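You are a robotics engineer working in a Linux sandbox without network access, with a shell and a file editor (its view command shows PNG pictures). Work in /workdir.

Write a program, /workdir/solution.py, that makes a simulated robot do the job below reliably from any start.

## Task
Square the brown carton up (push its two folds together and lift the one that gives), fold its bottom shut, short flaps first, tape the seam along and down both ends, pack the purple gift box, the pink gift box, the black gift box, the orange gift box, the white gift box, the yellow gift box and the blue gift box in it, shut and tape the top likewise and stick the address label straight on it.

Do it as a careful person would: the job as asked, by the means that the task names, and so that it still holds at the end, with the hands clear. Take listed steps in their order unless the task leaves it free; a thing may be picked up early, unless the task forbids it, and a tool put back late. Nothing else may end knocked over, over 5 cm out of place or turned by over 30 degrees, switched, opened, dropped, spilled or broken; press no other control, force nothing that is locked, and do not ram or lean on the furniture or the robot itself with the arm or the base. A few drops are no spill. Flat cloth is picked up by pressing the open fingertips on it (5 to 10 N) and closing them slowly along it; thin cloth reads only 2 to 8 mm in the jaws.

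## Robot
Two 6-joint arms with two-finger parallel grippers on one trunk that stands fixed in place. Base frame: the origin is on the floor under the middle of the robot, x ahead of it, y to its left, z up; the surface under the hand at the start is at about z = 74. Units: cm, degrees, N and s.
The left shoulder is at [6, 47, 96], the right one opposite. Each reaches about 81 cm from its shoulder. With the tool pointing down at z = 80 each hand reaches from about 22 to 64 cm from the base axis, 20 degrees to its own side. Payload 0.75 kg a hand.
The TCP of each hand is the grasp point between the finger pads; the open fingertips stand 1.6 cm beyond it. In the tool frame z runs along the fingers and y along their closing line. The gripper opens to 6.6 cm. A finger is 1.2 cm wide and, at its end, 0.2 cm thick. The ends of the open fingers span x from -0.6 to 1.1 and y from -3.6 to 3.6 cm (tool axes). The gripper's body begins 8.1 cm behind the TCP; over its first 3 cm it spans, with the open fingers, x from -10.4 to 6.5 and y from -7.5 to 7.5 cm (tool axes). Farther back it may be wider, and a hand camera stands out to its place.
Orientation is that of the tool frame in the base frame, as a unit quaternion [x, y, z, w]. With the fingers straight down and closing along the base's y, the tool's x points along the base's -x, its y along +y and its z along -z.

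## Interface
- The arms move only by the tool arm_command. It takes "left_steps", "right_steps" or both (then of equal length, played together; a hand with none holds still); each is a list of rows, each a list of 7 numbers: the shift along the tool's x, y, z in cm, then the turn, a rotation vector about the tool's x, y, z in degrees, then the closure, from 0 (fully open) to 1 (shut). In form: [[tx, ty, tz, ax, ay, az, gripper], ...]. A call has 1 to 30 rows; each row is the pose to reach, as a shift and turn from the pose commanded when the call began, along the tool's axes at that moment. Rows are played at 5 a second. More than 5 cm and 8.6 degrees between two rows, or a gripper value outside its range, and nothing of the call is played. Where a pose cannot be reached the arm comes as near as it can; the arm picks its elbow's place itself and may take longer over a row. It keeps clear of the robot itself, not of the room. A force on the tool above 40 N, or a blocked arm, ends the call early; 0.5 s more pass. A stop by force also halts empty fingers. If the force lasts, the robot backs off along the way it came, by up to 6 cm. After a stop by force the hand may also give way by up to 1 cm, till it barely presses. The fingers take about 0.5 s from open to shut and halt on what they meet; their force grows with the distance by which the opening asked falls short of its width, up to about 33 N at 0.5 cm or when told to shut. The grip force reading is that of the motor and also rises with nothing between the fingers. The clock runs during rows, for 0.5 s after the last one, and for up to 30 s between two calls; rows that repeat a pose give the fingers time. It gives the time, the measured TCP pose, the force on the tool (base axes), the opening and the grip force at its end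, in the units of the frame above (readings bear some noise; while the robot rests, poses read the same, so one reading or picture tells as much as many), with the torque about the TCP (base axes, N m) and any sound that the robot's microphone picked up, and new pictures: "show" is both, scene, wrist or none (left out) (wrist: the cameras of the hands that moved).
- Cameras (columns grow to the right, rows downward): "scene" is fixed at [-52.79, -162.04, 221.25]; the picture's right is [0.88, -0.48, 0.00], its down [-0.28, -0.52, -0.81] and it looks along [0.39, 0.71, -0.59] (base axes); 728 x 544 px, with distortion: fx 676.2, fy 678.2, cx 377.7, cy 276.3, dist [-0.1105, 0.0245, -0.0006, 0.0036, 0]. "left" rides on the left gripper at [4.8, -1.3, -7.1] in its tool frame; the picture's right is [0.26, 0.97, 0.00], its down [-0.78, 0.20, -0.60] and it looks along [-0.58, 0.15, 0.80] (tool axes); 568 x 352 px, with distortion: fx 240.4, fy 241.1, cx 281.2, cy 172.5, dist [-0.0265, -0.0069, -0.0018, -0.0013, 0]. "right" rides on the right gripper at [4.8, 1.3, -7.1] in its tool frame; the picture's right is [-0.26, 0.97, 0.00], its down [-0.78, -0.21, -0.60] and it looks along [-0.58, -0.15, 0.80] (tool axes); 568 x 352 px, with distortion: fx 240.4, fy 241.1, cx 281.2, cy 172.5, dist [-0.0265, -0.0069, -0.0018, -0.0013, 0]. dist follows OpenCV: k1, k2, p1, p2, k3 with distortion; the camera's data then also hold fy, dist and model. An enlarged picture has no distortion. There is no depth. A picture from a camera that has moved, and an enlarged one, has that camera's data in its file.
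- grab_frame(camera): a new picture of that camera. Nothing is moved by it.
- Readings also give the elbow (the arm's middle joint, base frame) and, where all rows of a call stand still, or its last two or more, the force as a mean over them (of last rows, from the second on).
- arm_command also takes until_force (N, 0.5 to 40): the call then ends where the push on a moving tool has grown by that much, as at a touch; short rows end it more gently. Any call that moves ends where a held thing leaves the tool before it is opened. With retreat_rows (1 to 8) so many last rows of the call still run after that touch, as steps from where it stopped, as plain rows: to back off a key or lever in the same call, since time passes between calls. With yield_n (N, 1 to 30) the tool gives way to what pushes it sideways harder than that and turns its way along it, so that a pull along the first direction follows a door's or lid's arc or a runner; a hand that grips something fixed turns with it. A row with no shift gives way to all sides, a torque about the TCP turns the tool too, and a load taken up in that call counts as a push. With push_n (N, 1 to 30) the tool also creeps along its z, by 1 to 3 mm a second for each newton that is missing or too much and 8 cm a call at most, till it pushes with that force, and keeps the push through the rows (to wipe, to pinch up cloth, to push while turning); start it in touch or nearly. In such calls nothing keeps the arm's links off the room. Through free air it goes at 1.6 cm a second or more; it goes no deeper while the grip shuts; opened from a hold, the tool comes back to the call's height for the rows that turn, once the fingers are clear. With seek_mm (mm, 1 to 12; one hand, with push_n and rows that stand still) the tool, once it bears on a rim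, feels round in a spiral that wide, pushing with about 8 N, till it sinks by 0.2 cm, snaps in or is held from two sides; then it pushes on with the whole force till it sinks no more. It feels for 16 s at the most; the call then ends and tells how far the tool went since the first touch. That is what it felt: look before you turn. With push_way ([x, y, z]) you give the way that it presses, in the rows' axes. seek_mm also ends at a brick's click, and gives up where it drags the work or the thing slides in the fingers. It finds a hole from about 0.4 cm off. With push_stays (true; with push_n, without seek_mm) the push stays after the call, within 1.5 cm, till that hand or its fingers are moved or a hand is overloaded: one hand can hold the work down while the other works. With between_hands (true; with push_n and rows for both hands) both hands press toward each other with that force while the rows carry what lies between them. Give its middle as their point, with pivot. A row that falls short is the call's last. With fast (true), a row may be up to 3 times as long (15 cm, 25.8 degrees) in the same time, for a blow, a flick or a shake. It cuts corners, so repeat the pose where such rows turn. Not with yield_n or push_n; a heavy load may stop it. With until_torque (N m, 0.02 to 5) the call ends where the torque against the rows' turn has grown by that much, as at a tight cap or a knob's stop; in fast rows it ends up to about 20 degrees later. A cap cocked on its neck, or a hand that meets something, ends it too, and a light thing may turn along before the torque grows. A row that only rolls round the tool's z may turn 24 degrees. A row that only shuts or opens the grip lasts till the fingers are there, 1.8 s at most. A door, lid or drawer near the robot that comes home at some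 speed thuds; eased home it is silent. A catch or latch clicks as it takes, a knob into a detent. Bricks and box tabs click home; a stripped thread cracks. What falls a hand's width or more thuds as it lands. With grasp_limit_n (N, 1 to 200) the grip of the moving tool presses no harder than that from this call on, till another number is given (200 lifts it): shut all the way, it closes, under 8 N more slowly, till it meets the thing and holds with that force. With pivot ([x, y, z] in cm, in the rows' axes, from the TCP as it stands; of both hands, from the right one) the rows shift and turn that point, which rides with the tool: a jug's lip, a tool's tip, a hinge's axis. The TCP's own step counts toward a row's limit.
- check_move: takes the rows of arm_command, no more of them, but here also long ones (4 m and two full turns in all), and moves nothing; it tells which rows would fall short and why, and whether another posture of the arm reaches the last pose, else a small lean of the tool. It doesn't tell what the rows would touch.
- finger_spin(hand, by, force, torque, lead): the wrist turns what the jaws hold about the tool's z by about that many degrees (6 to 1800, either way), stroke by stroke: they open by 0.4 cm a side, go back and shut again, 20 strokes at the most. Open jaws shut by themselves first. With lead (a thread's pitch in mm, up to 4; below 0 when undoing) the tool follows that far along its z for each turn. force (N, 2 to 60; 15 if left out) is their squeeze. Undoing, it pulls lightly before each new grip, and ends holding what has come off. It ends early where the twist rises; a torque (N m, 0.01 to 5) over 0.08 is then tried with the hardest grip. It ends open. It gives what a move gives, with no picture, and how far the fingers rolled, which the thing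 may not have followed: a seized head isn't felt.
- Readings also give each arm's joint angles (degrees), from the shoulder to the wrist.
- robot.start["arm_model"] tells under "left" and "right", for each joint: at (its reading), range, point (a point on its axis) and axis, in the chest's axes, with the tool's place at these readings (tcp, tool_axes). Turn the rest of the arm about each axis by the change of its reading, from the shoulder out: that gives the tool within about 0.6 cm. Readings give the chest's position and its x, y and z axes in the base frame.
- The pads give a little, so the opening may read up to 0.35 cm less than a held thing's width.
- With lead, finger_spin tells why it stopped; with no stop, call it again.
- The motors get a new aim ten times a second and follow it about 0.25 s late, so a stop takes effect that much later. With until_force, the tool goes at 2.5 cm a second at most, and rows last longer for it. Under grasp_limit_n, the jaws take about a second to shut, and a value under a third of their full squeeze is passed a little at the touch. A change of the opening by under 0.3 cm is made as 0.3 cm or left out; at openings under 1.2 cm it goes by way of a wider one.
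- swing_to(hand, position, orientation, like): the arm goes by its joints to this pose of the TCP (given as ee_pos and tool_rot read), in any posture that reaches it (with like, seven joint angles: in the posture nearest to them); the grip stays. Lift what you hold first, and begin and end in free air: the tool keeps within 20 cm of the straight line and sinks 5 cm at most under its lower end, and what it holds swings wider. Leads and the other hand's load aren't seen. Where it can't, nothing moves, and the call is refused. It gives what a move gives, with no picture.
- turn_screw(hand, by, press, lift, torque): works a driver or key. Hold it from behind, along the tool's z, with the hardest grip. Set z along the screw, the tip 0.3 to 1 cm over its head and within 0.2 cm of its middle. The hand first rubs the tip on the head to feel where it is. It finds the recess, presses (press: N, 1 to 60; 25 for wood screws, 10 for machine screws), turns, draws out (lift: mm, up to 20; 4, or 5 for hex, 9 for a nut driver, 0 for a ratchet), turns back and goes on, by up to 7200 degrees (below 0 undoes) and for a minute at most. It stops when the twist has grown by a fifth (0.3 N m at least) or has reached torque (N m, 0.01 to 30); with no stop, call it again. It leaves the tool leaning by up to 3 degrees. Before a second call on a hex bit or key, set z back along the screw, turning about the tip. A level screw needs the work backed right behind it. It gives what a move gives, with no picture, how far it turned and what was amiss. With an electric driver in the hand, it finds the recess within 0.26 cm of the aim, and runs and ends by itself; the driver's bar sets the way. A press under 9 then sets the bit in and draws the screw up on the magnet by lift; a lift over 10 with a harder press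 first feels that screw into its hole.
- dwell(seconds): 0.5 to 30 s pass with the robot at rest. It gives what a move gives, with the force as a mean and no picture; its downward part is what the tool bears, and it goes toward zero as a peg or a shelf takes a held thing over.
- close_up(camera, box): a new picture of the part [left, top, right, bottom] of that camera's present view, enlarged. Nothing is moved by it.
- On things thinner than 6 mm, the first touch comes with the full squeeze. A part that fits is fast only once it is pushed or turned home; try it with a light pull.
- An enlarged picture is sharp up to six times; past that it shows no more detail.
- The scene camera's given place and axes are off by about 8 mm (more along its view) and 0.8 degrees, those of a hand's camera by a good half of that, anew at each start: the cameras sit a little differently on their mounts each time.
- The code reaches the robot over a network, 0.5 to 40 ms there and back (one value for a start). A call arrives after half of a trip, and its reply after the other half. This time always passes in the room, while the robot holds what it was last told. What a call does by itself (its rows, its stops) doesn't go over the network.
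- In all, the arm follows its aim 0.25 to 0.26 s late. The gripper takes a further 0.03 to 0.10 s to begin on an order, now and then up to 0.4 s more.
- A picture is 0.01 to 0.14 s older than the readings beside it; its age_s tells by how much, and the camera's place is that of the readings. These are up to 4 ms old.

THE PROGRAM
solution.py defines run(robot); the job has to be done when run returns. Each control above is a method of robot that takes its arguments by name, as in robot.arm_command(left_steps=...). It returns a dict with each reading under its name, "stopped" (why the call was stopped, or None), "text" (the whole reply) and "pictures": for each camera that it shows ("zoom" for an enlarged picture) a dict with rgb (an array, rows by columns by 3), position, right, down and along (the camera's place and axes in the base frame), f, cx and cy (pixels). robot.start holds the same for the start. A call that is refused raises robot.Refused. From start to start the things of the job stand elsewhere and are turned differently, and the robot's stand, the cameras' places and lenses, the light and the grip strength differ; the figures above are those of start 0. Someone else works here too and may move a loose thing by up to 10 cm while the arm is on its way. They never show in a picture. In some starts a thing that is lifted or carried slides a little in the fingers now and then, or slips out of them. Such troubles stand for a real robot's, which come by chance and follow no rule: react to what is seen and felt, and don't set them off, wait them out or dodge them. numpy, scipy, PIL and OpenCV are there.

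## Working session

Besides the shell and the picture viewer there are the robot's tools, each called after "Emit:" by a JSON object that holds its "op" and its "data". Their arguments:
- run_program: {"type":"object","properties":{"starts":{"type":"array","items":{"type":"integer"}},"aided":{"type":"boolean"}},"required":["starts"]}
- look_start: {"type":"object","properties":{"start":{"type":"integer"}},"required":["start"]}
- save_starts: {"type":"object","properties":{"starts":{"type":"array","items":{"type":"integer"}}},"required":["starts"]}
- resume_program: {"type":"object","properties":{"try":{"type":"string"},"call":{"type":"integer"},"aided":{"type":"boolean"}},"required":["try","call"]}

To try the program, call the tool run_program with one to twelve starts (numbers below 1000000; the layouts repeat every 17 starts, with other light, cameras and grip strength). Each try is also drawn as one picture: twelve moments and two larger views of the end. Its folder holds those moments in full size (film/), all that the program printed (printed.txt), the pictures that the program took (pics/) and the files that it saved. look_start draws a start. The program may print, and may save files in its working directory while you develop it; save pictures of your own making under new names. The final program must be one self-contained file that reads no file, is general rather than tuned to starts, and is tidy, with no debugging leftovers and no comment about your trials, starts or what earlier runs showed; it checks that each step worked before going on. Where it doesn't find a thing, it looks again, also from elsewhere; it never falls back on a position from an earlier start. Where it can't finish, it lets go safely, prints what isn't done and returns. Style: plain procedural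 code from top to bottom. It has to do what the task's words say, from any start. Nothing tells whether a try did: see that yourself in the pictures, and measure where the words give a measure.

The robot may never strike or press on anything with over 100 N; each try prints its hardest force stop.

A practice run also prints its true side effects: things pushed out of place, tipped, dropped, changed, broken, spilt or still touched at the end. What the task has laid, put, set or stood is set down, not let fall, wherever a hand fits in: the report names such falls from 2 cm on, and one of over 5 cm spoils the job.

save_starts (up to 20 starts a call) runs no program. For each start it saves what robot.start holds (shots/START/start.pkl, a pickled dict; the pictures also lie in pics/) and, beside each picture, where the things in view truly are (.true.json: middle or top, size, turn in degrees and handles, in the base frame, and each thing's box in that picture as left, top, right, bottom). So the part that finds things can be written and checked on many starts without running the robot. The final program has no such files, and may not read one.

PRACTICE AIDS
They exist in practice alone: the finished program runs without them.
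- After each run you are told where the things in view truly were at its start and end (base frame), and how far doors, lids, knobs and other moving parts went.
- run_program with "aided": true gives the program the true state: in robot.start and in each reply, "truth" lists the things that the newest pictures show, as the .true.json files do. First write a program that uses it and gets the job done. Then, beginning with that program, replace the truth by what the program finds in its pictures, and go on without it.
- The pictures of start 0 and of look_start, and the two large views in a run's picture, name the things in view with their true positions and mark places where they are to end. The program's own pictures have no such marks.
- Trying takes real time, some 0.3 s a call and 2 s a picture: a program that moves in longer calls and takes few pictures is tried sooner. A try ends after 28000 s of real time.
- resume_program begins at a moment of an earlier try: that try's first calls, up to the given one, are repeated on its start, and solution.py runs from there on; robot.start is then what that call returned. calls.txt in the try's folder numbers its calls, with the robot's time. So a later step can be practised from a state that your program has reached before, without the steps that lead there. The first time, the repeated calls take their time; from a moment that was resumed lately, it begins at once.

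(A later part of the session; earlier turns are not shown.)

```bash
cd /workdir; cat src/room.py src/carton.py
```

```text
# ---------------------------------------------------------------- keeping clear

ROOM = {}
BERTH = 3.0


def prism(T, outline, low, high):
    """A convex solid: the corners of its lower and upper face, anticlockwise. Over eight corners a face, it counts as round."""
    outline = np.asarray(outline, float)
    return np.array([apply(T, np.column_stack([outline, np.full(len(outline), z)])) for z in (low, high)])


def block(T, low, high):
    return prism(T, [(low[0], low[1]), (high[0], low[1]), (high[0], high[1]), (low[0], high[1])], low[2], high[2])


def drum(T, centre, radius, low, high, corners=32):
    angles = np.linspace(0, 2 * np.pi, corners, endpoint=False)
    return prism(T, np.column_stack([np.cos(angles), np.sin(angles)]) * radius + centre[:2], low, high)


def stand_solids(margin=0.0):
    return [block(np.eye(4), (-24, -61, 77), (17.6 + margin, 61, 83.8 + margin)), block(np.eye(4), (-24, -7, 70), (-8, 7, 165))]


def furnish():
    """The robot's stand, the table and the walls, as blocks that the arms keep out of."""
    here = np.eye(4)
    ROOM.update(table=[block(here, (10, -120, 60), (100, 90, TABLE))],
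                room=[block(here, (85, -120, 60), (100, 90, 200)), block(here, (-40, 64, 60), (100, 90, 200))],
                neighbour=[block(here, (20, -120, 60), (100, -66, 92)), block(here, (55, -120, 60), (100, -62, 112))],
                stand=stand_solids(1.5))


def hand_balls(hand):
    """Balls that cover the hand, in the tool's frame: a centre and a radius each."""
    half = opening(hand) / 2
    fingers_ = [(0.25 + edge * (0.25 + 0.18 * back), side * (half + 0.1 + 0.17 * back), 1.6 - back, 0.3 + 0.19 * back)
                for side in (1, -1) for edge in (1, -1) for back in (0.25, 1.2, 2.3, 3.6, 5.0, 6.6)]
    rail = [(0, y, -8.8, 2.4) for y in (-5.6, -2.8, 0, 2.8, 5.6)]
    return np.array(fingers_ + rail + [(4.8, -1.3 * SIDE[hand], -8.2, 2.5), (-8.5, 0, -12, 3.4), (-4.5, 0, -12.3, 3),
                                       (0, 0, -13, 3.8), (0, 0, -19, 4)])


def balls_along(first, last, count, radius):
    return np.column_stack([np.linspace(first, last, count), np.full(count, radius)])


def arm_balls(hand, q):
    """Balls that cover the hand, what it holds and the arm, in the base frame; the last five are the arm's foot."""
    elbow, wrist, T = arm_frames(hand, q)
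    balls = np.vstack([hand_balls(hand), STATE[hand]["held"]])
    knee = SHOULDER[hand] + rot_z(-SIDE[hand] * q[0]) @ rot_y(q[1]) @ UP * 30
    return np.vstack([np.column_stack([apply(T, balls[:, :3]), balls[:, 3]]), balls_along(wrist, elbow, 7, 4.5)[1:],
                      balls_along(knee, SHOULDER[hand], 7, 4.0)[:6], balls_along(SHOULDER[hand], SHOULDER[hand] - 8 * UP, 2, 8.5)])


def other(hand):
    return HANDS[hand == "left"]


def ruler(blocks):
    """A function that tells the gaps between each of these blocks and some balls."""
    blocks = np.array(blocks)
    edges = np.stack([blocks[:, 0, 1], blocks[:, 0, 3], blocks[:, 1, 0]], 1) - blocks[:, :1, 0]
    centres, sizes = blocks.mean((1, 2)), np.linalg.norm(edges, axis=2)
    axes = (edges / sizes[..., None]).transpose(0, 2, 1)

    def gaps(balls):
        beyond = np.abs((balls[:, :3] - centres[:, None]) @ axes) - sizes[:, None] / 2
        return np.linalg.norm(beyond.clip(0), axis=2) + beyond.max(2).clip(max=0) - balls[:, 3]

    return gaps


def blocks_but(ignore):
    return [solid for name, solids in ROOM.items() if name not in ignore for solid in solids]


def gauge(hand, ignore=()):
    """A function that tells, for joint angles, the gap between this arm and each block, and last the other arm or its own foot."""
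    outside, beside = ruler(blocks_but(ignore)), arm_balls(hand, joints(hand))[-2:]
    if other(hand) not in ignore:
        beside = np.vstack([beside, arm_balls(other(hand), joints(other(hand))) + (0, 0, 0, 1)])

    def gaps(q):
        balls = arm_balls(hand, q)[:-5]
        apart = np.linalg.norm(balls[:, None, :3] - beside[:, :3], axis=2) - balls[:, 3:] - beside[:, 3]
        return np.append(outside(balls).min(1), apart.min())

    return gaps


def sweep(a, b):
    """About how far the hand goes between two postures, in cm."""
    return np.abs(b - a) @ vec(0.9, 0.9, 0.7, 0.35, 0.35, 0.2)


def lever(hand, q):
    """How far out from the line between the finger pads the hand's load hangs."""
    axes, load = arm_frames(hand, q)[2][:3, :3], STATE[hand]["load"]
    return 0.0 if load is None else abs(np.cross(axes @ load[0], UP) @ axes[:, 1])


def stops_between(hand, first, last, count):
    """Postures scattered about the way between two others, those that make the shortest detour first."""
    chance = np.random.default_rng(count)
    stops, ends = [], [arm_frames(hand, q)[2] for q in (first, last)]
    for t, wide in zip(chance.uniform(-0.2, 1.2, count).clip(0, 1), chance.uniform(0.2, 1.3, count)):
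        between, T = first + t * (last - first), shifted(blend(*ends, t), wide * (12 * UP + 10 * chance.normal(size=3)))
        stops += [between + wide * chance.normal(size=6) * (25, 30, 30, 30, 30, 25), posture(hand, T, between)[0]]
    stops = [q for q in stops if (q > JOINT_LOW + 12).all() and (q < JOINT_HIGH - 4).all() and abs(q[4]) > 10 and 25 < q[2] < 150]
    return sorted(stops, key=lambda q: sweep(first, q) + sweep(q, last))


def route(hand, first, last):
    """Postures by which the arm gets from one to the other without touching anything or letting a load swing in the fingers.
    Chains of stops grow from both ends till two of them meet."""
    room = gauge(hand)
    gaps = lambda q: np.append(room(q), BERTH + 5 - lever(hand, q))
    free = lambda a, b: all((gaps(q) >= need).all() for q in np.linspace(a, b, 3 + int(sweep(a, b) / 2.5)))
    for berth, count in ((BERTH, 700), (1.5, 2000)):
        need, trees = np.minimum(berth, np.minimum(gaps(first), gaps(last)) - 0.3), ([[first]], [[last]])
        if free(first, last):
            return [last]
        for stop in (q for q in stops_between(hand, first, last, count) if (gaps(q) >= need + berth / 3).all()):
            nearest = [tree[:1] + sorted(tree[1:], key=lambda chain: sweep(chain[-1], stop) + 8 * len(chain))[:5] for tree in trees]
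            ahead, behind = (next((chain + [stop] for chain in chains if free(chain[-1], stop)), None) for chains in nearest)
            if ahead and behind:
                return ahead[1:] + behind[-2::-1]
            for tree, chain in zip(trees, (ahead, behind)):
                tree += [chain] if chain else []
    raise Trouble("the %s arm has no free way" % hand)


def glide(hand, first, last):
    """Swings between two postures; in parts where the tool would stray far from the straight line, or the robot finds no way."""
    postures = np.linspace(first, last, 13)
    path = np.array([arm_frames(hand, q)[2][:3, 3] for q in postures])
    stray = np.linalg.norm(path - np.linspace(path[0], path[-1], 13), axis=1).max()
    if stray < 14 and path[:, 2].min() > path[[0, -1], 2].min() - 3:
        try:
            return swing(hand, last) or halt([hand])
        except STATE["robot"].Refused:
            if sweep(first, last) < 15:
                return move(**{hand: [arm_frames(hand, q)[2] for q in postures[3::3]]})
    middle = next((postures[k] for k in (6, 5, 7, 4, 8) if abs(postures[k, 4]) > 10), postures[6])
    return glide(hand, first, middle) and glide(hand, middle, last)


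def travel(hand, q):
    """Takes the arm through free air to these joint angles. If it meets something, it rises and plans its way anew."""
    for attempt in range(3):
        stops = [joints(hand)] + route(hand, joints(hand), q)
        if all(glide(hand, first, last) for first, last in zip(stops, stops[1:])):
            return
        if "force" in STATE["stop"] or "blocked" in STATE["stop"]:
            if attempt or posture(hand, shifted(at(hand), 5 * UP), joints(hand))[1] < 0:
                break
            move(**{hand: shifted(at(hand), 5 * UP)}, cm=1.0)
    raise Trouble("the %s arm met something on its way" % hand)


def rate(hand, ways, ignore=(), reach=12.0, gap=1.5):
    """Of these ways, the first that the arm can follow with room to spare, else the best one: its merit (1 at best,
    below 0 if it cannot be followed), its number, the way itself and the posture that it begins in."""
    gaps, best = gauge(hand, ignore), (-9.0, None, None, None)
    for number, way in enumerate(ways):
        for postures, margin in follow(hand, way):
            if margin > -2.8 and margin / reach > best[0]:
                merit = min(margin / reach, min(gaps(q).min() for q in postures) / gap, 1.0)
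                best = max(best, (merit - sweep(joints(hand), postures[0]) / 5000, number, way, postures[0]), key=lambda item: item[0])
        if best[0] > 0.93:
            break
    return best


def choose(hand, ways, ignore=(), reach=12.0, gap=1.5):
    merit, _, way, q = rate(hand, ways, ignore, reach, gap)
    if merit < -0.3:
        raise Trouble("the %s hand cannot get there" % hand)
    return way, q


def set_out(hand, ways, ignore=(), reach=12.0, gap=1.5):
    """Chooses one of the ways and takes the arm to its first pose."""
    way, q = choose(hand, ways, ignore, reach, gap)
    travel(hand, q)
    return way


def set_out_both(ways, ignore=(), reach=12.0, gap=1.5):
    """Chooses a way for each hand, so that the two can be played together, and takes the arms to their first poses."""
    rated = [sorted((rate(hand, [way], (*ignore, other(hand)), reach, gap) for way in ways[hand]), key=lambda item: -round(item[0], 1))[:8]
             for hand in HANDS]
    bodies = [[np.array([arm_balls(hand, posture(hand, T, item[3])[0]) for T in item[2]]) for item in items if item[0] > -0.3]
              for hand, items in zip(HANDS, rated)]
    best = -0.3, None
    for left, a in zip(rated[0], bodies[0]):
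        for right, b in zip(rated[1], bodies[1]):
            apart = np.linalg.norm(a[:, :, None, :3] - b[:, None, :, :3], axis=3) - a[:, :, None, 3] - b[:, None, :, 3]
            merit = min(left[0], right[0], apart.min() / 1.5)
            best = (merit, (left, right)) if merit > best[0] + 0.08 else best
    if best[1] is None:
        raise Trouble("the hands cannot get there together")
    for hand, item in zip(HANDS, best[1]):
        travel(hand, item[3])
    return [item[2] for item in best[1]]


def facing(hand, place, along, roll=0.0):
    """Tool axes with the fingers this way and the camera toward the shoulder, then rolled."""
    outward = unit((np.asarray(place) - SHOULDER[hand]) * (1, 1, 0))
    return tool_axes(along, np.cross(UP, outward)) @ rot_z(roll)


# ---------------------------------------------------------------- the opened carton

# Its frame: x along the seam, toward the right arm; z toward the flaps that are being worked on.
HALF, SHORT_HINGE, FLAP, BOARD = vec(12.15, 8.7, 5.05), 4.7, 8.6, 0.175
TOP = HALF[2] + BOARD
FLAPS = dict(near=Y, far=-Y, lefthand=X, righthand=-X)
SHELL = ("walls", *FLAPS)
CARTON = dict(lying=True, bottom=False, taped=False, numbers=np.zeros(8))


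def upright_pose(x, y, yaw):
    return flat_pose(x, y, yaw, TABLE + HALF[2] + (BOARD if CARTON["bottom"] else FLAP))


def carton_pose(x, y, yaw, shear=0.0):
    """The middle of the carton. Lying, it is placed by the wall that it lies on."""
    if CARTON["lying"]:
        return flat_pose(x, y, yaw) @ pose(rot_y(shear) @ UP * HALF[1] + BOARD * UP, rot_x(90))
    return upright_pose(x, y, yaw)


def carton_now():
    return carton_pose(*CARTON["numbers"][:4])


def in_carton(place, margin=0.0):
    """Tells if the carton stands on its bottom and this place lies within its walls."""
    inside = np.abs(apply(inv(carton_now()), (*place[:2], TABLE))[:2]) < HALF[:2] + margin
    return CARTON["bottom"] and not CARTON["lying"] and inside.all()


def hinge_of(flap, shear=0.0):
    """The frame of a flap's crease in the carton's frame, with y inward; and half its length."""
    inward, skew = FLAPS[flap], rot_z(-shear)
    if inward[1]:
        return pose(-skew @ inward * HALF[1] + HALF[2] * UP, tool_axes(UP, inward)), HALF[0]
    return pose(-inward * HALF[0] + SHORT_HINGE * UP, tool_axes(UP, skew @ inward)), HALF[1]


def carton_parts(x, y, yaw, shear, *angles):
    C, parts = carton_pose(x, y, yaw, shear), dict(walls=[])
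    for flap, angle in zip(FLAPS, angles):
        H, half = hinge_of(flap, shear)
        parts[flap] = [block(C @ H @ pose((0, 0, 0), rot_x(-angle)), (0.25 - half, -BOARD, 0), (half - 0.25, BOARD, FLAP))]
        parts["walls"].append(block(C @ H, (-half, -BOARD, -2 * H[2, 3] - FLAP * (not CARTON["bottom"])), (half, BOARD, 0)))
    if CARTON["bottom"]:
        parts["walls"].append(block(C, -HALF - (0, 0, BOARD), HALF * (1, 1, -1) + (0, 0, 3 * BOARD)))
    return parts


def carton_solids(*numbers):
    return sum(carton_parts(*numbers).values(), [])


def index_of(name):
    return 3 + ("shear", *FLAPS).index(name)


def expect(**changes):
    """Notes what has been done to the carton: its place (x, y, yaw), its shear or the angles of its flaps."""
    numbers = CARTON["numbers"].copy()
    for name, value in changes.items():
        numbers[slice(3) if name == "place" else index_of(name)] = value
    CARTON["numbers"] = numbers
    ROOM.update(carton_parts(*numbers))


def angle_of(flap):
    return CARTON["numbers"][index_of(flap)]


def fit_carton(views, reach, unsure):
    """The carton's numbers as the views show them, and the share of its edges that are met. `unsure` gives ranges of angles."""
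    numbers, others = CARTON["numbers"], lying_about() + [block(carton_now(), (-13, -2.4, TOP), (13, 2.4, TOP + 0.2))] * CARTON["taped"]
    turns = np.linspace(-3, 3, 7) * reach ** 0.8 if reach < 10 else np.linspace(-42, 42, 15)
    numbers = search(views, carton_solids, varied(numbers, 2, turns), reach, max(0.6, reach / 9), others)[0]
    for name, (low, high) in unsure.items():
        index = index_of(name)
        numbers = search(views, carton_solids, varied(numbers, index, np.arange(low, high + 1, 4) - numbers[index]), 1.0 * (index == 3), 0.5, others)[0]
    return fit_edges(views, lambda x: carton_solids(*x), numbers, (1, 1, 3, 4, 6, 6, 6, 6), (7, 5, 3, 2), others=others)[::2]


def inspect(reach=3.0, instead=(), **unsure):
    """Looks at the carton with all cameras and notes how it stands: about as expected, or else in one of the other states."""
    states, fits = [dict(CARTON), *instead], []
    for bearing, tilt, further in ((0, 35, reach), (50, 30, 12.0), (-50, 30, 20.0)):
        middle = carton_now()[:3, 3] + 3 * UP
        views = [peek(hand, middle, bearing, tilt, distance=36) for hand in HANDS] + [zoom(middle, 22 + further)]
        for state in states:
            CARTON.update(state)
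            fits.append((*fit_carton(views, further, unsure), state))
        numbers, share, state = max(fits, key=lambda fit: fit[1])
        print("inspect", numbers.round(1), [round(fit[1], 2) for fit in fits])
        CARTON.update(dict(state, numbers=numbers) if share > 0.38 else states[0])
        expect()
        if share > 0.5:
            break
    if share <= 0.38:
        raise Trouble("the carton is not as it should be")
    return views


def glance(view, **unsure):
    """Notes how the carton has shifted, from this view and the scene camera's. Gives both."""
    views = [view, zoom(carton_now()[:3, 3], 26)]
    for reach in (3.0, 12.0):
        numbers, share = fit_carton(views, reach, unsure)
        print("glance", numbers.round(1), round(share, 2))
        if share > 0.35:
            expect(place=numbers[:3], **{name: numbers[index_of(name)] for name in unsure})
            return views
    return inspect(**unsure)
```

```bash
cd /workdir; cat src/vision.py src/shapes.py
```

```text
# ---------------------------------------------------------------- pictures and solids

MOUNT = {}


def view_of(picture, hand=None):
    """A picture with its camera, and how far off the arms are in each part of it."""
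    view = dict(rgb=picture["rgb"], tone=np.sqrt(cv2.GaussianBlur(picture["rgb"].astype(np.float32), (0, 0), 0.7)), hand=hand,
                given=pose(picture["position"], np.column_stack([picture["right"], picture["down"], picture["along"]])),
                focal=vec(picture["f"], picture.get("fy", picture["f"])), centre=vec(picture["cx"], picture["cy"]),
                dist=np.asarray(picture.get("dist", np.zeros(5)), float), motors=hand and motor_angles(hand))
    view["eye"] = eye_of(view)
    balls = np.vstack([arm_balls(side, joints(side)) for side in HANDS])
    centres, grid = balls[:, :3] - view["eye"][:3, 3], np.indices(view["rgb"][::4, ::4].shape[:2])[::-1]
    ranges = np.linalg.norm(centres, axis=1)
    ahead = rays(view, grid.reshape(2, -1).T * 4 + 1.5) @ centres.T
    hit = (ahead > 0) & (ranges ** 2 - ahead ** 2 < balls[:, 3] ** 2) & (ranges > balls[:, 3] + 2.5)
    view["arms"] = np.where(hit, ahead, 999).min(1).reshape(grid.shape[1:])
    return view


def eye_of(view):
    """Where the camera of this view truly was, as far as is known."""
    hand = view["hand"]
    if hand is None:
        return MOUNT["scene"] @ view["given"]
    return arm_frames(hand, view["motors"] + STATE[hand]["offsets"])[2] @ MOUNT[hand]


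def mount_cameras():
    MOUNT["scene"] = np.eye(4)
    for hand in HANDS:
        s = SIDE[hand]
        MOUNT[hand] = pose((4.8, -1.3 * s, -7.1), tool_axes((-0.576, 0.153 * s, 0.803), (-0.776, 0.205 * s, -0.596)))


def project(view, points):
    local = apply(inv(view["eye"]), np.atleast_2d(points))
    x, y = np.clip(local[:, :2] / np.maximum(local[:, 2:], 0.1), -1.7, 1.7).T
    k1, k2, p1, p2, k3 = view["dist"]
    r2 = x * x + y * y
    gain = 1 + r2 * (k1 + r2 * (k2 + r2 * k3))
    bent = np.column_stack([x * gain + 2 * p1 * x * y + p2 * (r2 + 2 * x * x), y * gain + p1 * (r2 + 2 * y * y) + 2 * p2 * x * y])
    return bent * view["focal"] + view["centre"]


def rays(view, pixels):
    matrix = np.array([[view["focal"][0], 0, view["centre"][0]], [0, view["focal"][1], view["centre"][1]], [0, 0, 1]])
    flat = cv2.undistortPoints(np.asarray(pixels, float).reshape(-1, 1, 2), matrix, view["dist"])[:, 0]
    lines = np.column_stack([flat, np.ones(len(flat))]) @ view["eye"][:3, :3].T
    return lines / np.linalg.norm(lines, axis=1)[:, None]


def sight(view, points):
    """The pixels of these points, and which of them lie in the picture and clear of the arms."""
    pixels, offsets = project(view, points), np.atleast_2d(points) - view["eye"][:3, 3]
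    size = vec(*view["rgb"].shape[1::-1])
    inside = (pixels > 3).all(1) & (pixels < size - 4).all(1) & (offsets @ view["eye"][:3, 2] > 1)
    pixels = pixels * inside[:, None]
    return pixels, inside & (np.linalg.norm(offsets, axis=1) < view["arms"][pixels[:, 1].astype(int) // 4, pixels[:, 0].astype(int) // 4])


def sample(image, pixels):
    grid = pixels.reshape(-1, pixels.shape[-2], 2).astype(np.float32)
    values = cv2.remap(image, grid[..., 0], grid[..., 1], cv2.INTER_LINEAR, borderMode=cv2.BORDER_REPLICATE)
    return values.reshape(pixels.shape[:-1] + image.shape[2:])


def faces_of(solid):
    """Outward normals and offsets: the sides, then the lower and the upper face."""
    low, high = solid
    cap = np.cross(low[1] - low[0], low[2] - low[1])
    normals = np.vstack([np.cross(np.roll(low, -1, 0) - low, high - low), -cap, cap])
    normals /= np.linalg.norm(normals, axis=1)[:, None]
    return normals, (normals * np.vstack([low, low[0], high[0]])).sum(1)


def hidden(points, eye, solids, skin=0.06):
    """Which points lie behind these solids."""
    out = np.zeros(len(points), bool)
    for solid in solids:
        normals, offsets = faces_of(solid)
        start, rate = normals @ eye - offsets + skin, (points - eye) @ normals.T
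        cross = -start / np.where(np.abs(rate) < 1e-9, 1e-9, rate)
        enter = np.where(rate < 0, cross, 0).max(1)
        out |= np.maximum(enter, 0) < np.where(rate >= 0, cross, 1).min(1).clip(max=1)
    return out


def edge_marks(solids, view, spacing, others=()):
    """Marks along the edges that show: the two corners (counted through all solids) that each lies between, and how far along."""
    eye, marks, first = view["eye"][:3, 3], [], 0
    for solid in solids:
        normals, offsets = faces_of(solid)
        seen, k = normals @ eye > offsets, solid.shape[1]
        for i in range(k):
            j = (i + 1) % k
            for a, b, shows in ((i, j, seen[i] or seen[k]), (k + i, k + j, seen[i] or seen[k + 1]),
                                (j, k + j, seen[i] != seen[j] if k > 8 else seen[i] or seen[j])):
                if shows:
                    marks.append((first + a, first + b))
        first += 2 * k
    corners, pairs = corners_of(solids), np.array(marks)
    lengths = np.linalg.norm(project(view, corners[pairs[:, 0]]) - project(view, corners[pairs[:, 1]]), axis=1)
    counts = np.clip(np.round(lengths / spacing), lengths > spacing / 4, 40).astype(int)
    pairs, shares = np.repeat(pairs, counts, 0), np.concatenate([(np.arange(n) + 0.5) / max(n, 1) for n in counts])
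    points = marked(corners, (pairs, shares))
    keep = ~hidden(points, eye, list(solids) + list(others))
    return pairs[keep], shares[keep]


def corners_of(solids):
    return np.concatenate([solid.reshape(-1, 3) for solid in solids])


def marked(corners, marks, further=0.0):
    pairs, shares = marks
    return corners[pairs[:, 0]] + (shares[:, None] + further) * (corners[pairs[:, 1]] - corners[pairs[:, 0]])


def edge_profiles(view, corners, marks, reach):
    """For each mark its pixel, the edge's normal there, and the colour contrast at steps along that normal."""
    pixels = project(view, marked(corners, marks))
    along = project(view, marked(corners, marks, 0.01)) - pixels
    along /= np.maximum(np.linalg.norm(along, axis=1), 1e-9)[:, None]
    normals, steps = along[:, ::-1] * (1, -1), np.arange(-reach - 1, reach + 1.01, 0.5)
    lines = pixels[:, None] + normals[:, None] * steps[None, :, None]
    tones = sum(sample(view["tone"], lines + along[:, None] * k) for k in (-1.5, 0, 1.5)) / 3
    return pixels, normals, steps[1:-1], np.linalg.norm(tones[:, 2:] - tones[:, :-2], axis=2)


def match_edges(view, corners, marks, reach):
    """For each mark the nearest strong edge in the picture: a pixel on it, its normal and how much it counts."""
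    pixels, normals, steps, contrast = edge_profiles(view, corners, marks, reach)
    peaks = (contrast[:, 1:-1] >= contrast[:, 2:]) & (contrast[:, 1:-1] >= contrast[:, :-2])
    merit = peaks * np.sqrt(contrast[:, 1:-1]) * np.exp(-0.7 * (steps[1:-1] / reach) ** 2)
    best, rows = merit.argmax(1) + 1, np.arange(len(pixels))
    before, peak, after = (contrast[rows, best + k] for k in (-1, 0, 1))
    shift = steps[best] + np.clip(0.25 * (before - after) / np.minimum(before - 2 * peak + after, -1e-6), -0.5, 0.5)
    return pixels + normals * shift[:, None], normals, np.clip((peak - 0.12) / 0.4, 0, 1) * (merit.max(1) > 0)


def improve(misses, x, start, spread, trust, widths):
    """One robust step of least squares from x, with `start` and `spread` as what is known beforehand.
    Returns the new numbers, their standard errors and the misses that are left."""
    miss = misses(x)
    slopes = np.column_stack([(misses(x + 0.01 * step) - miss) / 0.01 for step in np.diag(spread)])
    change = np.zeros(len(x))
    for width in widths:
        weights = trust / (1 + ((miss + slopes @ change) / width) ** 2) ** 2 / 4
        stiffness = slopes.T @ (slopes * weights[:, None]) + np.eye(len(x))
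        change = -np.linalg.solve(stiffness, slopes.T @ (weights * miss) + (x - start) / spread)
    return x + change * spread, np.sqrt(np.diag(np.linalg.inv(stiffness))) * spread, miss + slopes @ change


def fit_edges(views, model, start, spread, reaches=(8, 5, 3, 2), spacing=7, others=(), ties=list):
    """Moves the numbers of a model till its edges lie on those in the views. `model` gives the solids, and may move the
    views' cameras; `ties` gives further misses. Returns the numbers, their standard errors and the share of the marks that found an edge."""
    x, spread = np.array(start, float), np.asarray(spread, float)
    eyes = [view["eye"] for view in views]
    for reach in reaches:
        solids, found = model(x), []
        corners = corners_of(solids)
        for view, eye in zip(views, eyes):
            placed = dict(view, eye=eye)
            marks = edge_marks(solids, placed, spacing, others)
            seen = sight(placed, marked(corners, marks))[1]
            if seen.any():
                marks = marks[0][seen], marks[1][seen]
                found.append((view, marks, *match_edges(placed, corners, marks, reach)))
        if not found:
            return x, spread, 0.0

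        def misses(numbers):
            moved = corners_of(model(numbers))
            return np.concatenate([((project(view, marked(moved, marks)) - pixels) * normals).sum(1)
                                   for view, marks, pixels, normals, _ in found] + [ties()])

        trust = np.concatenate([item[4] for item in found] + [np.ones(len(ties()))])
        widths = np.geomspace(max(reach, 3 * np.median(np.abs(misses(x)))), max(0.7, reach / 5), 7)
        x, errors, left = improve(misses, x, start, spread, trust, widths)
        model(x)
        eyes = [view["eye"] for view in views]
    return x, errors, np.mean((np.abs(left) < 1.2) & (trust > 0.3))


def edge_maps(tone, slack):
    """How strong an edge there is within `slack` pixels, from 0 to 255, for each of eight directions across it."""
    dx, dy = (cv2.Sobel(cv2.GaussianBlur(tone, (0, 0), 0.6), -1, *order) / 8 for order in ((1, 0), (0, 1)))
    xx, xy, yy = (np.einsum("ijk,ijk->ij", a, b) for a, b in ((dx, dx), (dx, dy), (dy, dy)))
    across = [np.sqrt(np.abs(xx * c * c + 2 * xy * c * s + yy * s * s))
              for c, s, _ in (heading(22.5 * k).tolist() for k in range(8))]
    clear = (np.maximum(across[k] - 1.5 * across[k - 4] - 0.03, 0) for k in range(8))
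    kernel = cv2.getStructuringElement(cv2.MORPH_ELLIPSE, (2 * slack + 1,) * 2)
    return np.array([cv2.GaussianBlur(cv2.dilate((255 * c / (c + 0.15)).astype(np.uint8), kernel), (0, 0), 0.5 * slack + 0.3) for c in clear])


def sectors_of(along):
    return np.round(np.arctan2(along[:, 0], -along[:, 1]) / np.pi * 8).astype(int) % 8


def scale_at(view, point):
    """Pixels to a centimetre at this point."""
    return view["focal"][0] / max(5.0, (point - view["eye"][:3, 3]) @ view["eye"][:3, 2])


def edge_scores(view, maps, solids, moves, spacing, others):
    """For each of these shifts of the solids, the summed strength of the picture's edges at theirs; and the number of marks."""
    corners = corners_of(solids)
    marks = edge_marks(solids, view, spacing, others)
    points = marked(corners, marks)
    sectors = sectors_of(project(view, marked(corners, marks, 0.01)) - project(view, points))
    pixels, seen = sight(view, (points + moves[:, None]).reshape(-1, 3))
    columns, rows = np.round(pixels).astype(int).T
    strengths = maps[np.tile(sectors, len(moves)), rows, columns] / 255
    return ((strengths - 0.2) * seen).reshape(len(moves), -1).sum(1), len(points)


def disc(reach, step):
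    line = np.arange(-np.floor(reach / step), np.floor(reach / step) + 1) * step
    return np.array([(x, y, 0) for x in line for y in line if np.hypot(x, y) <= reach])


def search(views, model, guesses, reach, step=0.4, others=()):
    """Tries each guess at the model's numbers, shifted over the table within reach. Gives the best numbers and their score."""
    moves, shapes, sums, counts = disc(reach, step), [model(*guess) for guess in guesses], 0.0, 1.0
    for view in views:
        pixels = step * scale_at(view, shapes[0][0][1, 0])
        maps = edge_maps(view["tone"], int(round(pixels / 2)))
        scores = [edge_scores(view, maps, solids, moves, max(5.0, 2 * pixels), others) for solids in shapes]
        sums, counts = sums + np.array([score for score, _ in scores]), counts + np.array([[count] for _, count in scores])
    k, m = np.unravel_index(np.argmax(sums / counts), sums.shape)
    return vec(*(guesses[k][:2] + moves[m, :2]), *guesses[k][2:]), (sums / counts)[k, m]


def varied(numbers, index, changes):
    return [numbers + change * np.eye(len(numbers))[index] for change in changes]


def nudge(numbers):
    """The pose of a shift and a rotation vector."""
    return pose(numbers[:3], from_rotvec(numbers[3:6]))


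def flat_pose(x, y, yaw, z=TABLE):
    return pose((x, y, z), rot_z(yaw))


# ---------------------------------------------------------------- the things

GIFT = vec(5.0, 5.0, 3.8)
ROLLER, ROLL, HANDLE = vec(14.15, -5.1, 0.0), vec(3.67, 0.92, 0.0), vec(-8.9, -1.72, 0.0)


def gift_pose(x, y, yaw, tipped=False, rise=0.0):
    """The middle of a gift box's underside; a tipped box lies on its side, with its top toward -y."""
    return flat_pose(x, y, yaw, TABLE + rise) @ (pose((0, GIFT[2] / 2, GIFT[1] / 2), rot_x(90)) if tipped else np.eye(4))


def gift_at(B):
    return [block(B, GIFT * (-0.5, -0.5, 0), GIFT * (0.5, 0.5, 1))]


def gift_solids(*place):
    return gift_at(gift_pose(*place))


def flat_solids(x, y, yaw):
    """The flat carton about the middle of the long wall that it lies on: x toward its right fold."""
    T = flat_pose(x, y, yaw)
    return [block(T, (5.25, -13.65, 1.0), (29.1, 13.65, 1.37)),
            block(T @ pose((-12, 0, 0.55), rot_y(-2)), (-0.1, -13.3, -0.17), (16.75, 13.3, 0.17))]


def gun_solids(T):
    """The tape gun about its middle: x from the handle to the roller, z along the roll's axis, away from the side plate."""
    angles = np.radians(np.arange(16) // 4 * 90 + np.tile((10, 35, 55, 80), 4))
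    ring = np.column_stack([np.cos(angles), np.sin(angles)])
    handle = prism(T @ pose(HANDLE, np.roll(np.eye(3), 1, 0)), 0.7 * ring + np.sign(ring) * (0.45, 0.9), -6.35, 6.35)
    plate = prism(T, [(-3.8, -3.1), (9.6, -4.55), (9.6, -1.5), (3.7, 2.6), (-3.8, 2.25)], -2.9, -2.65)
    return [handle, drum(T, ROLL, 5.4, -2.4, 2.4), drum(T, ROLL, 3.78, 2.3, 2.42), drum(T, ROLLER, 1.2, -2.6, 2.6, 16), plate]


def gun_pose(x, y, yaw, pitch=0.0, roll=0.0, rise=0.0):
    """The middle of the tape gun. It belongs on its side plate; the last three numbers tell how it lies after a fall."""
    return flat_pose(x, y, yaw, TABLE + 2.9 + rise) @ pose((0, 0, 0), rot_y(pitch) @ rot_x(roll))


def lying_gun_solids(*place):
    return gun_solids(gun_pose(*place))


def feeder_solids(x, y, yaw):
    """The feeder, and the label that it offers toward its -y."""
    T = flat_pose(x, y, yaw)
    return [block(T, (-5.9, -5.0, 0), (5.9, 5.8, 7.3)), block(T, (-3.8, -8.3, 7.48), (3.8, 3.1, 7.5))]


def easel_solids(x, y, yaw):
    return [block(flat_pose(x, y, yaw) @ pose((0, 0, 0), rot_y(28.5)), (0, -21.1, 0), (0.3, 21.1, 30.3))]
```

```bash
cd /workdir; cat src/survey.py
```

```text
# ---------------------------------------------------------------- looking and finding

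GIFTS = ("purple", "pink", "black", "orange", "white", "yellow", "blue")
MODELS = dict({name: gift_solids for name in GIFTS}, carton=flat_solids, gun=lying_gun_solids, feeder=feeder_solids, easel=easel_solids)
PLACES, GUN = {}, {}
GREY = vec(-0.18, 0.28)
TINTS = dict(purple=(0.19, 0.86, -0.3), pink=(0.18, 0.42, 0.2), black=(-0.15, 0.27, -1.0), orange=(0.42, -0.55, -0.25),
             white=(-0.19, 0.3, 0.4), yellow=(-0.13, -0.6, 0.2), blue=(-0.4, 0.8, -0.1))
OUTLINES = dict(gun=(5.0, range(-180, 180, 4), 1.0), feeder=(7.4, range(-180, 180, 4), 0.95), carton=(1.1, range(-130, -49, 2), 0.7))
RIG_SPREAD = vec(0.8, 0.8, 1.5, 0.9, 0.9, 0.9, *[0.4, 0.4, 0.6, 2.0, 2.0, 2.2, 0.6, 0.4, 0.3, 0.4, 0.4, 0.7, 0.6, 0.6, 0.6] * 2)
CELL = 0.25
PLAN = np.stack(np.meshgrid(np.arange(16, 84, CELL), np.arange(-66, 60, CELL), [0.0], indexing="ij"), -1)[:, :, 0]


def look(hand):
    return view_of(call("grab_frame", camera=hand)["pictures"][hand], hand)


def zoom(point, radius):
    """An enlarged picture of the scene camera around this point."""
    whole = dict(STATE["scene"], eye=eye_of(STATE["scene"]))
    size = vec(*whole["rgb"].shape[1::-1])
    half = np.minimum(size / size[1] * radius * scale_at(whole, point), size / 2 - 1)
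    middle = np.clip(project(whole, point)[0], half, size - 1 - half)
    box = np.round([middle - half, middle + half]).astype(int).ravel().tolist()
    return view_of(call("close_up", camera="scene", box=box)["pictures"]["zoom"])


def peek(hand, target, bearing=0.0, tilt=15.0, roll=0.0, distance=30.0):
    """Aims the hand's camera at the target, leaning `tilt` toward a bearing counted from the shoulder's, if it can, and takes a picture."""
    outward = bearing_of(target - SHOULDER[hand])
    ways = []
    for share, more, further in [(s, m, f) for s, m in ((1, 0), (0.6, 0), (0.6, 15), (0.3, 30), (0, 45)) for f in (0, -5, 6)]:
        along = unit(lean(heading(outward + bearing * SIDE[hand]), tilt * share) + heading(outward) * np.tan(np.radians(more)))
        point = MOUNT[hand][:3, 3] + unit((-0.25, 0, 1)) * (distance + further)
        ways.append([put(point, target, facing(hand, target, along, roll * SIDE[hand]))])
    merit, _, _, q = rate(hand, ways, reach=8.0, gap=BERTH)
    if merit > 0:
        travel(hand, q)
    return look(hand)


def stand_aside(hand, points):
    """Parks the arm where it hides the fewest of these points from the scene camera."""
    eye, gaps = eye_of(STATE["scene"])[:3, 3], gauge(hand)
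    lines = (points - eye) / np.linalg.norm(points - eye, axis=1)[:, None]

    def cost(q):
        balls = arm_balls(hand, q)
        centres = balls[:, :3] - eye
        covered = ((centres ** 2).sum(1) - (lines @ centres.T) ** 2 < balls[:, 3] ** 2).any(1)
        return covered.mean() + sweep(joints(hand), q) / 2000

    parks = [vec(waist, shoulder, pitch - shoulder, 0, 175 - pitch, 0) for waist in (-30, -10, 10, 35)
             for shoulder in (-50, -25, 0) for pitch in (60, 80, 100)]
    travel(hand, min((q for q in parks if gaps(q).min() > BERTH), key=cost, default=joints(hand)))


def landmarks(view):
    """The lines of sight, in the camera's frame, of small features in the picture, and a code for each."""
    grey = cv2.createCLAHE(2.0, (4, 4)).apply(cv2.cvtColor(view["rgb"], cv2.COLOR_RGB2GRAY))
    free = cv2.resize(cv2.erode((view["arms"] > 900).astype(np.uint8), None), grey.shape[::-1], interpolation=cv2.INTER_NEAREST)
    points, codes = cv2.SIFT_create(900, contrastThreshold=0.02, enable_precise_upscale=True).detectAndCompute(grey, free)
    return rays(dict(view, eye=np.eye(4)), [point.pt for point in points]), np.sqrt(codes / codes.sum(1)[:, None])


def crossings(views, pairs, lines):
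    """For pairs of lines of sight: by how many pixels they miss each other, how far out, and where."""
    eyes, focals = (np.array(values)[pairs] for values in zip(*[(view["eye"], min(view["focal"][0], 600)) for view in views]))
    ways, base = np.einsum("nkij,nkj->nki", eyes[..., :3, :3], lines), eyes[:, 1, :3, 3] - eyes[:, 0, :3, 3]
    across = np.cross(ways[:, 0], ways[:, 1])
    sines = np.linalg.norm(across, axis=1) + 1e-9
    ranges = np.einsum("nki,ni->nk", np.cross(base[:, None], ways[:, ::-1]), across) / sines[:, None] ** 2
    gaps = (base * across).sum(1) / sines / (np.linalg.norm(ranges / focals, axis=1) + 1e-9)
    return gaps, ranges, eyes[:, 0, :3, 3] + ranges[:, :1] * ways[:, 0]


def pair_up(views):
    """The features that two views share: the numbers of the views, and the two lines of sight."""
    marks, found = [landmarks(view) for view in views], []
    for i, (lines, codes) in enumerate(marks):
        for j, (other_lines, other_codes) in enumerate(marks[:i] if views[i]["hand"] else []):
            unlike = 1 - codes @ other_codes.T
            best, least = unlike.argmin(1), np.partition(unlike, 1, axis=1)
            sure = (least[:, 0] < 0.64 * least[:, 1]) & (unlike.argmin(0)[best] == np.arange(len(codes)))
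            found += [(i, j, *lines[k], *other_lines[best[k]]) for k in np.flatnonzero(sure)]
    pairs, lines = np.array(found)[:, :2].astype(int), np.array(found)[:, 2:].reshape(-1, 2, 3)
    gaps, ranges, points = crossings(views, pairs, lines)
    keep = (np.abs(gaps) < 40) & (ranges > 8).all(1) & (np.abs(points - (55, -10, 88)) < (50, 100, 35)).all(1)
    return pairs[keep], lines[keep]


def rig(views, errors):
    """Puts these errors of the scene camera, the arms and their cameras into force."""
    mount_cameras()
    MOUNT["scene"] = STATE["scene"]["given"] @ nudge(errors[:6]) @ inv(STATE["scene"]["given"])
    for hand, numbers in zip(HANDS, errors[6:36].reshape(2, 15)):
        STATE[hand]["offsets"], MOUNT[hand] = numbers[:6], MOUNT[hand] @ nudge(numbers[9:])
        SHOULDER[hand] = SHOULDER_PLAN * (1, SIDE[hand], 1) + numbers[6:9]
    for view in views:
        view["eye"] = eye_of(view)


def plan_edges(views, height, others, cells):
    """The edges that the views agree on at this height over the table, on a part of the plan."""
    points, sums, weights = PLAN[cells] + (TABLE + height) * UP, 0.0, 3.0
    for view in views:
        pixels, seen = sight(view, points.reshape(-1, 3))
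        coarse = points[::3, ::3]
        behind = hidden(coarse.reshape(-1, 3), view["eye"][:3, 3], others, skin=-0.3).reshape(coarse.shape[:2])
        seen = seen.reshape(points.shape[:2]) & ~behind.repeat(3, 0).repeat(3, 1)[:len(points), :points.shape[1]]
        offsets = view["eye"][:3, 3] - points
        sharpness = np.minimum(view["focal"][0] * offsets[..., 2] / (offsets ** 2).sum(2), 5).astype(np.float32)
        weight = cv2.erode(seen.astype(np.uint8), np.ones((7, 7))) * sharpness ** 2
        sums = sums + edge_maps(sample(view["tone"], pixels.reshape(points.shape[:2] + (2,))), 1) * weight
        weights = weights + weight
    return sums / weights / 255


def spot(views, model, height, yaws, others, near=(50, 0), reach=70, count=1):
    """The likeliest places of a thing, by the outline of its top faces at about this height; each with its score."""
    rims = [(a, b) for solid in model(0, 0, 0) for a, b in zip(solid.reshape(-1, 3), np.roll(solid, -1, 1).reshape(-1, 3))
            if abs(a[2] - TABLE - height) + abs(b[2] - TABLE - height) < 1.6]
    marks = np.array([(a + (b - a) * (k + 0.5) / n, b - a) for a, b in rims for n in [int(np.ceil(np.linalg.norm(b - a) / 0.9))] for k in range(n)])
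    rim = int(np.linalg.norm(marks[:, 0, :2], axis=1).max() / CELL) + 2
    middle = (np.asarray(near[:2]) - PLAN[0, 0, :2]) / CELL
    cells = tuple(slice(max(0, int(m - reach / CELL) - rim), int(m + reach / CELL) + rim) for m in middle)
    maps = np.pad(plan_edges(views, height, others, cells), ((0, 0), (rim, rim), (rim, rim)))
    rows, columns = PLAN[cells].shape[:2]
    best, headings = np.zeros((rows, columns)), np.zeros((rows, columns))
    for yaw in yaws:
        points, along = (marks @ rot_z(yaw).T).transpose(1, 0, 2)
        scores = sum(maps[sector, i:i + rows, j:j + columns]
                     for sector, (i, j, _) in zip(sectors_of(along[:, 1::-1]), np.round(points / CELL).astype(int) + rim)) / len(marks)
        best, headings = np.maximum(best, scores), np.where(scores > best, yaw, headings)
    best[np.linalg.norm(PLAN[cells][..., :2] - near[:2], axis=2) > reach] = 0
    found = []
    for _ in range(count):
        cell = np.unravel_index(best.argmax(), best.shape)
        found.append((vec(*PLAN[cells][cell][:2], headings[cell]), best[cell]))
        best[np.linalg.norm(PLAN[cells] - PLAN[cells][cell], axis=2) < 4] = 0
    return found


def seeing(views, point, others):
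    """The views that show this point best."""
    views = [view for view in views if sight(view, point)[1][0] and not hidden(point[None], view["eye"][:3, 3], others)[0]]
    return sorted(views, key=lambda view: -scale_at(view, point) * unit(view["eye"][:3, 3] - point)[2])[:6]


def tints_at(view, points):
    """Redness, blueness and lightness at those of these points that show, and whether each is free of glare."""
    pixels, seen = sight(view, points)
    colours = view["tone"][pixels[seen, 1].round().astype(int), pixels[seen, 0].round().astype(int)] ** 2
    logs = np.log(colours + 4)
    return np.column_stack([logs[:, 0] - logs[:, 1], logs[:, 2] - logs[:, 1], logs.mean(1)]), colours.max(1, initial=0) < 250


def is_brown(tints):
    return (tints[:, 0] > 0.03) & (tints[:, 1] < -0.12)


def gift_tint(views, place, others):
    """The tint of a gift box, set against the table's."""
    T, found, weights = gift_pose(*place), [], []
    skin = [rot_z(90 * k) @ point for k in range(4) for point in ((1.8, 1.8, 3.8), (1.9, 0, 3.8), (2.5, -1.3, 2.4), (2.5, 1.3, 2.4))]
    for view in views:
        points = apply(T, skin)
        tints, fair = tints_at(view, points[~hidden(points, view["eye"][:3, 3], gift_solids(*place) + list(others))])
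        table = tints_at(view, PLAN[30:200:8, 56:-56:8].reshape(-1, 3) + TABLE * UP)[0]
        brown = table[is_brown(table)]
        found.append(tints - (np.median(brown, 0) if len(brown) > 10 else vec(0.2, -0.35, 5.0)))
        weights.append(0.15 + fair)
    return np.average(np.vstack(found), 0, np.concatenate(weights))


def unlikeness(tint, colour):
    """How far a tint is from the colour, which may show paler or deeper."""
    hue, light = np.array(TINTS[colour][:2]) - GREY, TINTS[colour][2]
    depth = np.clip((tint[:2] - GREY) @ hue / (hue @ hue), 0.6, 1.6)
    off = (tint[:2] - GREY - depth * hue) / (0.07 + 0.1 * depth * np.linalg.norm(hue))
    return np.sqrt(off @ off + ((tint[2] - light) / 0.35) ** 2)


def find_gifts(views, names, others, near=(50, 0), reach=70, lies=((),)):
    """The places of those of these gift boxes that show. A lie may tell that a box is tipped and, in the carton, how high it is."""
    fits, boxes = [], []
    for lie in lies:
        model = lambda *place: gift_solids(*place, *lie)
        top = model(0, 0, 0)[0][..., 2].max()
        for rough, score in spot(views, model, top - TABLE, range(0, 180 if any(lie[:1]) else 90, 6), others, near, reach, len(names) + 5):
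            best = seeing(views, vec(*rough[:2], top + 0.1), others)
            if best and score > 0.25 and in_carton(rough) == (len(lie) > 1):
                place, _, share = fit_edges(best, lambda x: model(*x), rough, (1, 1, 10), (4, 3, 2), others=others)
                fits.append((vec(*place, *lie), score + share, gift_tint(best, (*place, *lie), others)))
    for fit in sorted(fits, key=lambda fit: -fit[1]):
        boxes += [fit] * all(np.linalg.norm(fit[0][:2] - box[0][:2]) > 3 for box in boxes)
    merits = np.array([[score - 0.12 * unlikeness(tint, name) for _, score, tint in boxes] + [0.8] * len(names) for name in names])
    return {names[i]: boxes[k][0] for i, k in zip(*linear_sum_assignment(merits, maximize=True)) if k < len(boxes)}


def find(views, name, others, near=(50, 0), reach=70):
    """The place of the tape gun, the feeder or the flat carton, or None. At a short reach it cannot have turned much."""
    height, yaws, least = OUTLINES[name]
    yaws, found = yaws if reach > 3 else PLACES[name][2] + np.arange(-12, 13, 2), []
    for rough, score in spot(views, MODELS[name], height, yaws, others, near, reach, 3 if reach > 3 else 1):
        fits = [fit_edges(views, lambda x: MODELS[name](*x), rough, (1, 1, 5), reaches, others=others) for reaches in ((4, 3, 2), (14, 9, 6, 4, 3, 2))]
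        place, _, share = max(fits, key=lambda fit: fit[2])
        found.append((score + share + (handle_redness(views, place) / 2 if name == "gun" else 0), place))
    merit, place = max(found, key=lambda item: item[0])
    return place if merit > least else None


def gun_colours(view):
    """How red and how orange each pixel is, from 0 to 1."""
    logs = np.log(view["tone"].reshape(-1, 3) ** 2 + 4)
    tints = logs[:, ::2] - logs[:, 1:2]
    red, blue = (tints - (np.median(tints[is_brown(tints)], 0) if is_brown(tints).any() else (0.2, -0.35))).T
    redness = np.clip((red - 0.25) / 0.25, 0, 1) * np.clip(blue / 0.15 + 1, 0, 1)
    orangeness = np.clip((red - 0.5 * blue - 0.15) / 0.2, 0, 1) * (1 - redness)
    return cv2.GaussianBlur(np.column_stack([redness, orangeness]).reshape(view["rgb"].shape[:2] + (2,)), (0, 0), 2)


def colour_scores(views, maps, points, kinds):
    """For each row of points, how well the views show them red (kind 0) or orange (kind 1)."""
    total = 0.0
    for view, colours in zip(views, maps):
        pixels, seen = sight(view, points.reshape(-1, 3))
        columns, rows = pixels.astype(int).T
        total = total + seen * (colours[rows, columns, np.tile(kinds, len(points))] - 0.3)
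    return (total.reshape(points.shape[:2]) / len(views) - (points[..., 2] < TABLE - 0.5)).mean(1)


def handle_redness(views, place):
    points = apply(gun_pose(*place), [HANDLE + (x, y, 1.2) for x in np.arange(-5.5, 3, 2) for y in (-0.4, 0, 0.4)])
    views = [view for view in views if sight(view, points)[1].any()]
    return colour_scores(views, map(gun_colours, views), points[None], [0] * len(points))[0] if views else 0.0


def gun_by_colour(views, maps, handles, lie):
    """The two poses of the tape gun that suit its colours best, with their scores; the search begins from this lie and these places of the handle."""
    red = [HANDLE + (x, y, z) for x in (-5.8, -2, 2, 5.8) for y in (-0.8, 0.8) for z in (-1.2, 1.2)]
    rim = [ROLL + 4.8 * heading(angle) + z * UP for angle in (30, 60, 90, 120, 150, 250, 290) for z in (-1.9, 1.9)]
    orange = rim + [ROLLER + (x, y, z) for x, y in ((0, 1), (-3, 4.6)) for z in (-1.9, 1.9)]
    skin, kinds, chance = np.array(red + orange) - HANDLE, [0] * len(red) + [1] * len(orange), np.random.default_rng(0)
    rated = lambda places, turns: colour_scores(views, maps, places[:, None] + skin @ turns.transpose(0, 2, 1), kinds)
    places, turns = handles.repeat(30, 0), np.array([gun_pose(0, 0, 12 * k, *lie)[:3, :3] for k in range(30)] * len(handles))
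    best = np.argsort(-rated(places, turns))[:12]
    for step in np.geomspace(1.5, 0.2, 14):
        tries = step * chance.normal(size=(12, 40, 6)) * (np.arange(40) > 0)[:, None]
        places = (places[best, None] + tries[..., :3]).reshape(-1, 3)
        turns = turns[best].repeat(40, 0) @ from_rotvec(tries[..., 3:].reshape(-1, 3) * (12, 5, 5))
        scores = rated(places, turns)
        best = scores.reshape(-1, 40).argmax(1) + 40 * np.arange(12)
    return [(pose(places[k], turns[k]) @ pose(-HANDLE), scores[k]) for k in best[np.argsort(-scores[best])[:2]]]


def find_fallen_gun(views, others):
    """The place of the tape gun, however it has come to lie, or None."""
    maps, fits = [gun_colours(view) for view in views], []
    cells = (PLAN[::5, ::5].reshape(-1, 1, 3) + np.arange(TABLE + 1, TABLE + 25, 1.25)[:, None] * UP).reshape(-1, 3)
    handles = cells[np.argsort(-colour_scores(views, maps, cells[:, None], [0]))[:300]]
    for lie in ((0, 0), (0, 180), (3, 90), (50, -90), (-20, -90)):
        for G, score in gun_by_colour(views, maps, handles, lie):
            for _ in range(2):
                numbers, _, share = fit_edges(views, lambda x: gun_solids(G @ nudge(x)), np.zeros(6), (1, 1, 1, 15, 6, 6), (12, 7, 4, 2), others=others)
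                G = G @ nudge(numbers)
            fits.append((share, score, G))
    share, score, G = max(fits, key=lambda fit: fit[0] + 3 * fit[1])
    place = vec(*G[:2, 3], *Rotation.from_matrix(G[:3, :3]).as_euler("ZYX", degrees=True), G[2, 3] - TABLE - 2.9)
    print("fallen", place.round(1), " ".join("%.2f/%.2f" % fit[:2] for fit in sorted(fits, key=lambda fit: -fit[0] - 3 * fit[1])[:4]))
    return None if share < 0.5 or score < 0.05 else place[:3] if (np.abs(place[3:]) < (6, 10, 1.2)).all() else place


def find_things(views):
    """Notes the places of the things that show, the large ones first, since they hide the others."""
    rough = search(views, easel_solids, varied(vec(68, -4, 0), 2, range(-24, 25, 4)), 16, 1.5)[0]
    rough = search(views, easel_solids, varied(rough, 2, range(-3, 4)), 2, 0.5)[0]
    PLACES.clear()
    PLACES["easel"] = fit_edges(views, lambda x: easel_solids(*x), rough, (1, 1, 3))[0]
    for name in ("feeder", "gun", "carton"):
        others = solids_at(PLACES) + stand_solids()
        PLACES.update(find_gifts(views, GIFTS, others) if name == "carton" else {})
        place = find(views, name, others)
        PLACES.update({} if place is None else {name: place})


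def solids_at(places):
    return [solid for name, place in places.items() for solid in MODELS[name](*place)]


def calibrate(views):
    """Learns how the arms and the cameras are off from what the views share, finds the things, and fits all of it at once."""
    errors = np.zeros(36)
    rig(views, errors)
    pairs, lines = pair_up(views)

    def misses(numbers):
        rig(views, numbers)
        return crossings(views, pairs, lines)[0]

    def model(numbers):
        rig(views, numbers)
        PLACES.update(zip(list(PLACES), numbers[36:].reshape(-1, 3)))
        return solids_at(PLACES)

    for width in (20, 12, 8, 5, 3, 2, 1.5, 1, 1):
        errors = improve(misses, errors, np.zeros(36), RIG_SPREAD, 2 / (width ** 2 + 1), [width] * 4)[0]
    rig(views, errors)
    find_things(views)
    places = np.concatenate(list(PLACES.values()))
    return fit_edges(views, model, np.concatenate([errors, places]), np.concatenate([RIG_SPREAD, [3, 3, 5] * len(PLACES)]),
                     (4, 3, 2, 2), others=stand_solids(), ties=lambda: crossings(views, pairs, lines)[0])[2]


def front_edge(views):
    """How far ahead of the robot the table's top begins."""
    rows = PLAN[:90:2, 160:-160:8] + TABLE * UP
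    brown = [np.concatenate([is_brown(tints_at(view, row[~hidden(row, view["eye"][:3, 3], stand_solids() + solids_at(PLACES))])[0])
                             for view in views]) for row in rows]
    balance = np.cumsum([0.0] + [0.5 - row.mean() if len(row) else 0.0 for row in brown])
    return rows[0, 0, 0] + 2 * CELL * balance.argmax()


def note(name, place):
    """Notes where a thing is, for the eyes and for the arms."""
    PLACES[name] = place
    ROOM[name] = MODELS[name](*place)
    if name == "gun":
        G = gun_pose(*place)
        ROOM[name] = [block(G, (-15.4, -3, -2.9), (-2, -0.4, 1.7)), block(G, (9, -6.4, -2.9), (15.4, -0.5, 2.7))]
        ROOM[name] += [block(G @ pose(ROLL, rot_z(30 * k)), (-5.3, -1.5, -2.9), (5.3, 1.5, 2.5)) for k in range(6)]
    if name == "easel":
        ROOM[name].append(block(flat_pose(*place), (7, -21, 0), (15, 21, 13)))


def survey():
    """Looks at the table from many sides, finds everything and learns how the arms and cameras are off."""
    STATE["scene"] = view_of(STATE["robot"].start["pictures"]["scene"])
    ROOM["unseen"] = [block(np.eye(4), (10, -90, 70), (90, 60, TABLE + 8)), block(pose((57, 0, TABLE), rot_y(26)), (0, -38, 0), (20, 28, 32))]
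    for hand in HANDS:
        stand_aside(hand, PLAN[28:228:16, 46:-30:16].reshape(-1, 3) + TABLE * UP)
    views = [view_of(call("grab_frame", camera="scene")["pictures"]["scene"])]
    views += [zoom(vec(x, y, TABLE + 2), 23) for x, y in ((42, 35), (42, 0), (50, -38))]
    styles = ((0, 5, 0), (0, 25, -60), (70, 35, 70), (150, 25, 100), (-60, 30, 20), (-70, 30, -100), (0, 25, 0), (100, 35, -70))
    spots = dict(left=((30, 36), (50, 42), (36, 28), (42, 32), (52, 18), (40, 10), (38, 0), (34, 14)),
                 right=((32, -46), (62, -42), (44, -42), (48, -46), (56, -18), (42, -14), (38, -4), (36, -20)))
    for hand in HANDS:
        park = joints(hand)
        views += [peek(hand, vec(*spot_, TABLE + 2), *style) for spot_, style in zip(spots[hand], styles)]
        travel(hand, park)
    for more in ((), ((64, 40), (70, -42), (26, 20), (26, -30)), ((70, 25), (56, -55), (40, 50), (28, -2), (56, 5))):
        for hand in HANDS:
            park = joints(hand)
            views += [peek(hand, vec(x, y, TABLE + 2), tilt=25) for x, y in more if y * SIDE[hand] > 0]
            travel(hand, park) if more else None
        if calibrate(views) > 0.4 and len(PLACES) == len(MODELS):
            break
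    else:
        raise Trouble("could not make out the %s" % (", ".join(name for name in MODELS if name not in PLACES) or "table"))
    del ROOM["unseen"]
    STATE["edge"] = front_edge(views)
    for name, place in PLACES.items():
        note(name, place)
    GUN["home"] = PLACES["gun"]
    for hand in HANDS:
        swing(hand, joints(hand))
```

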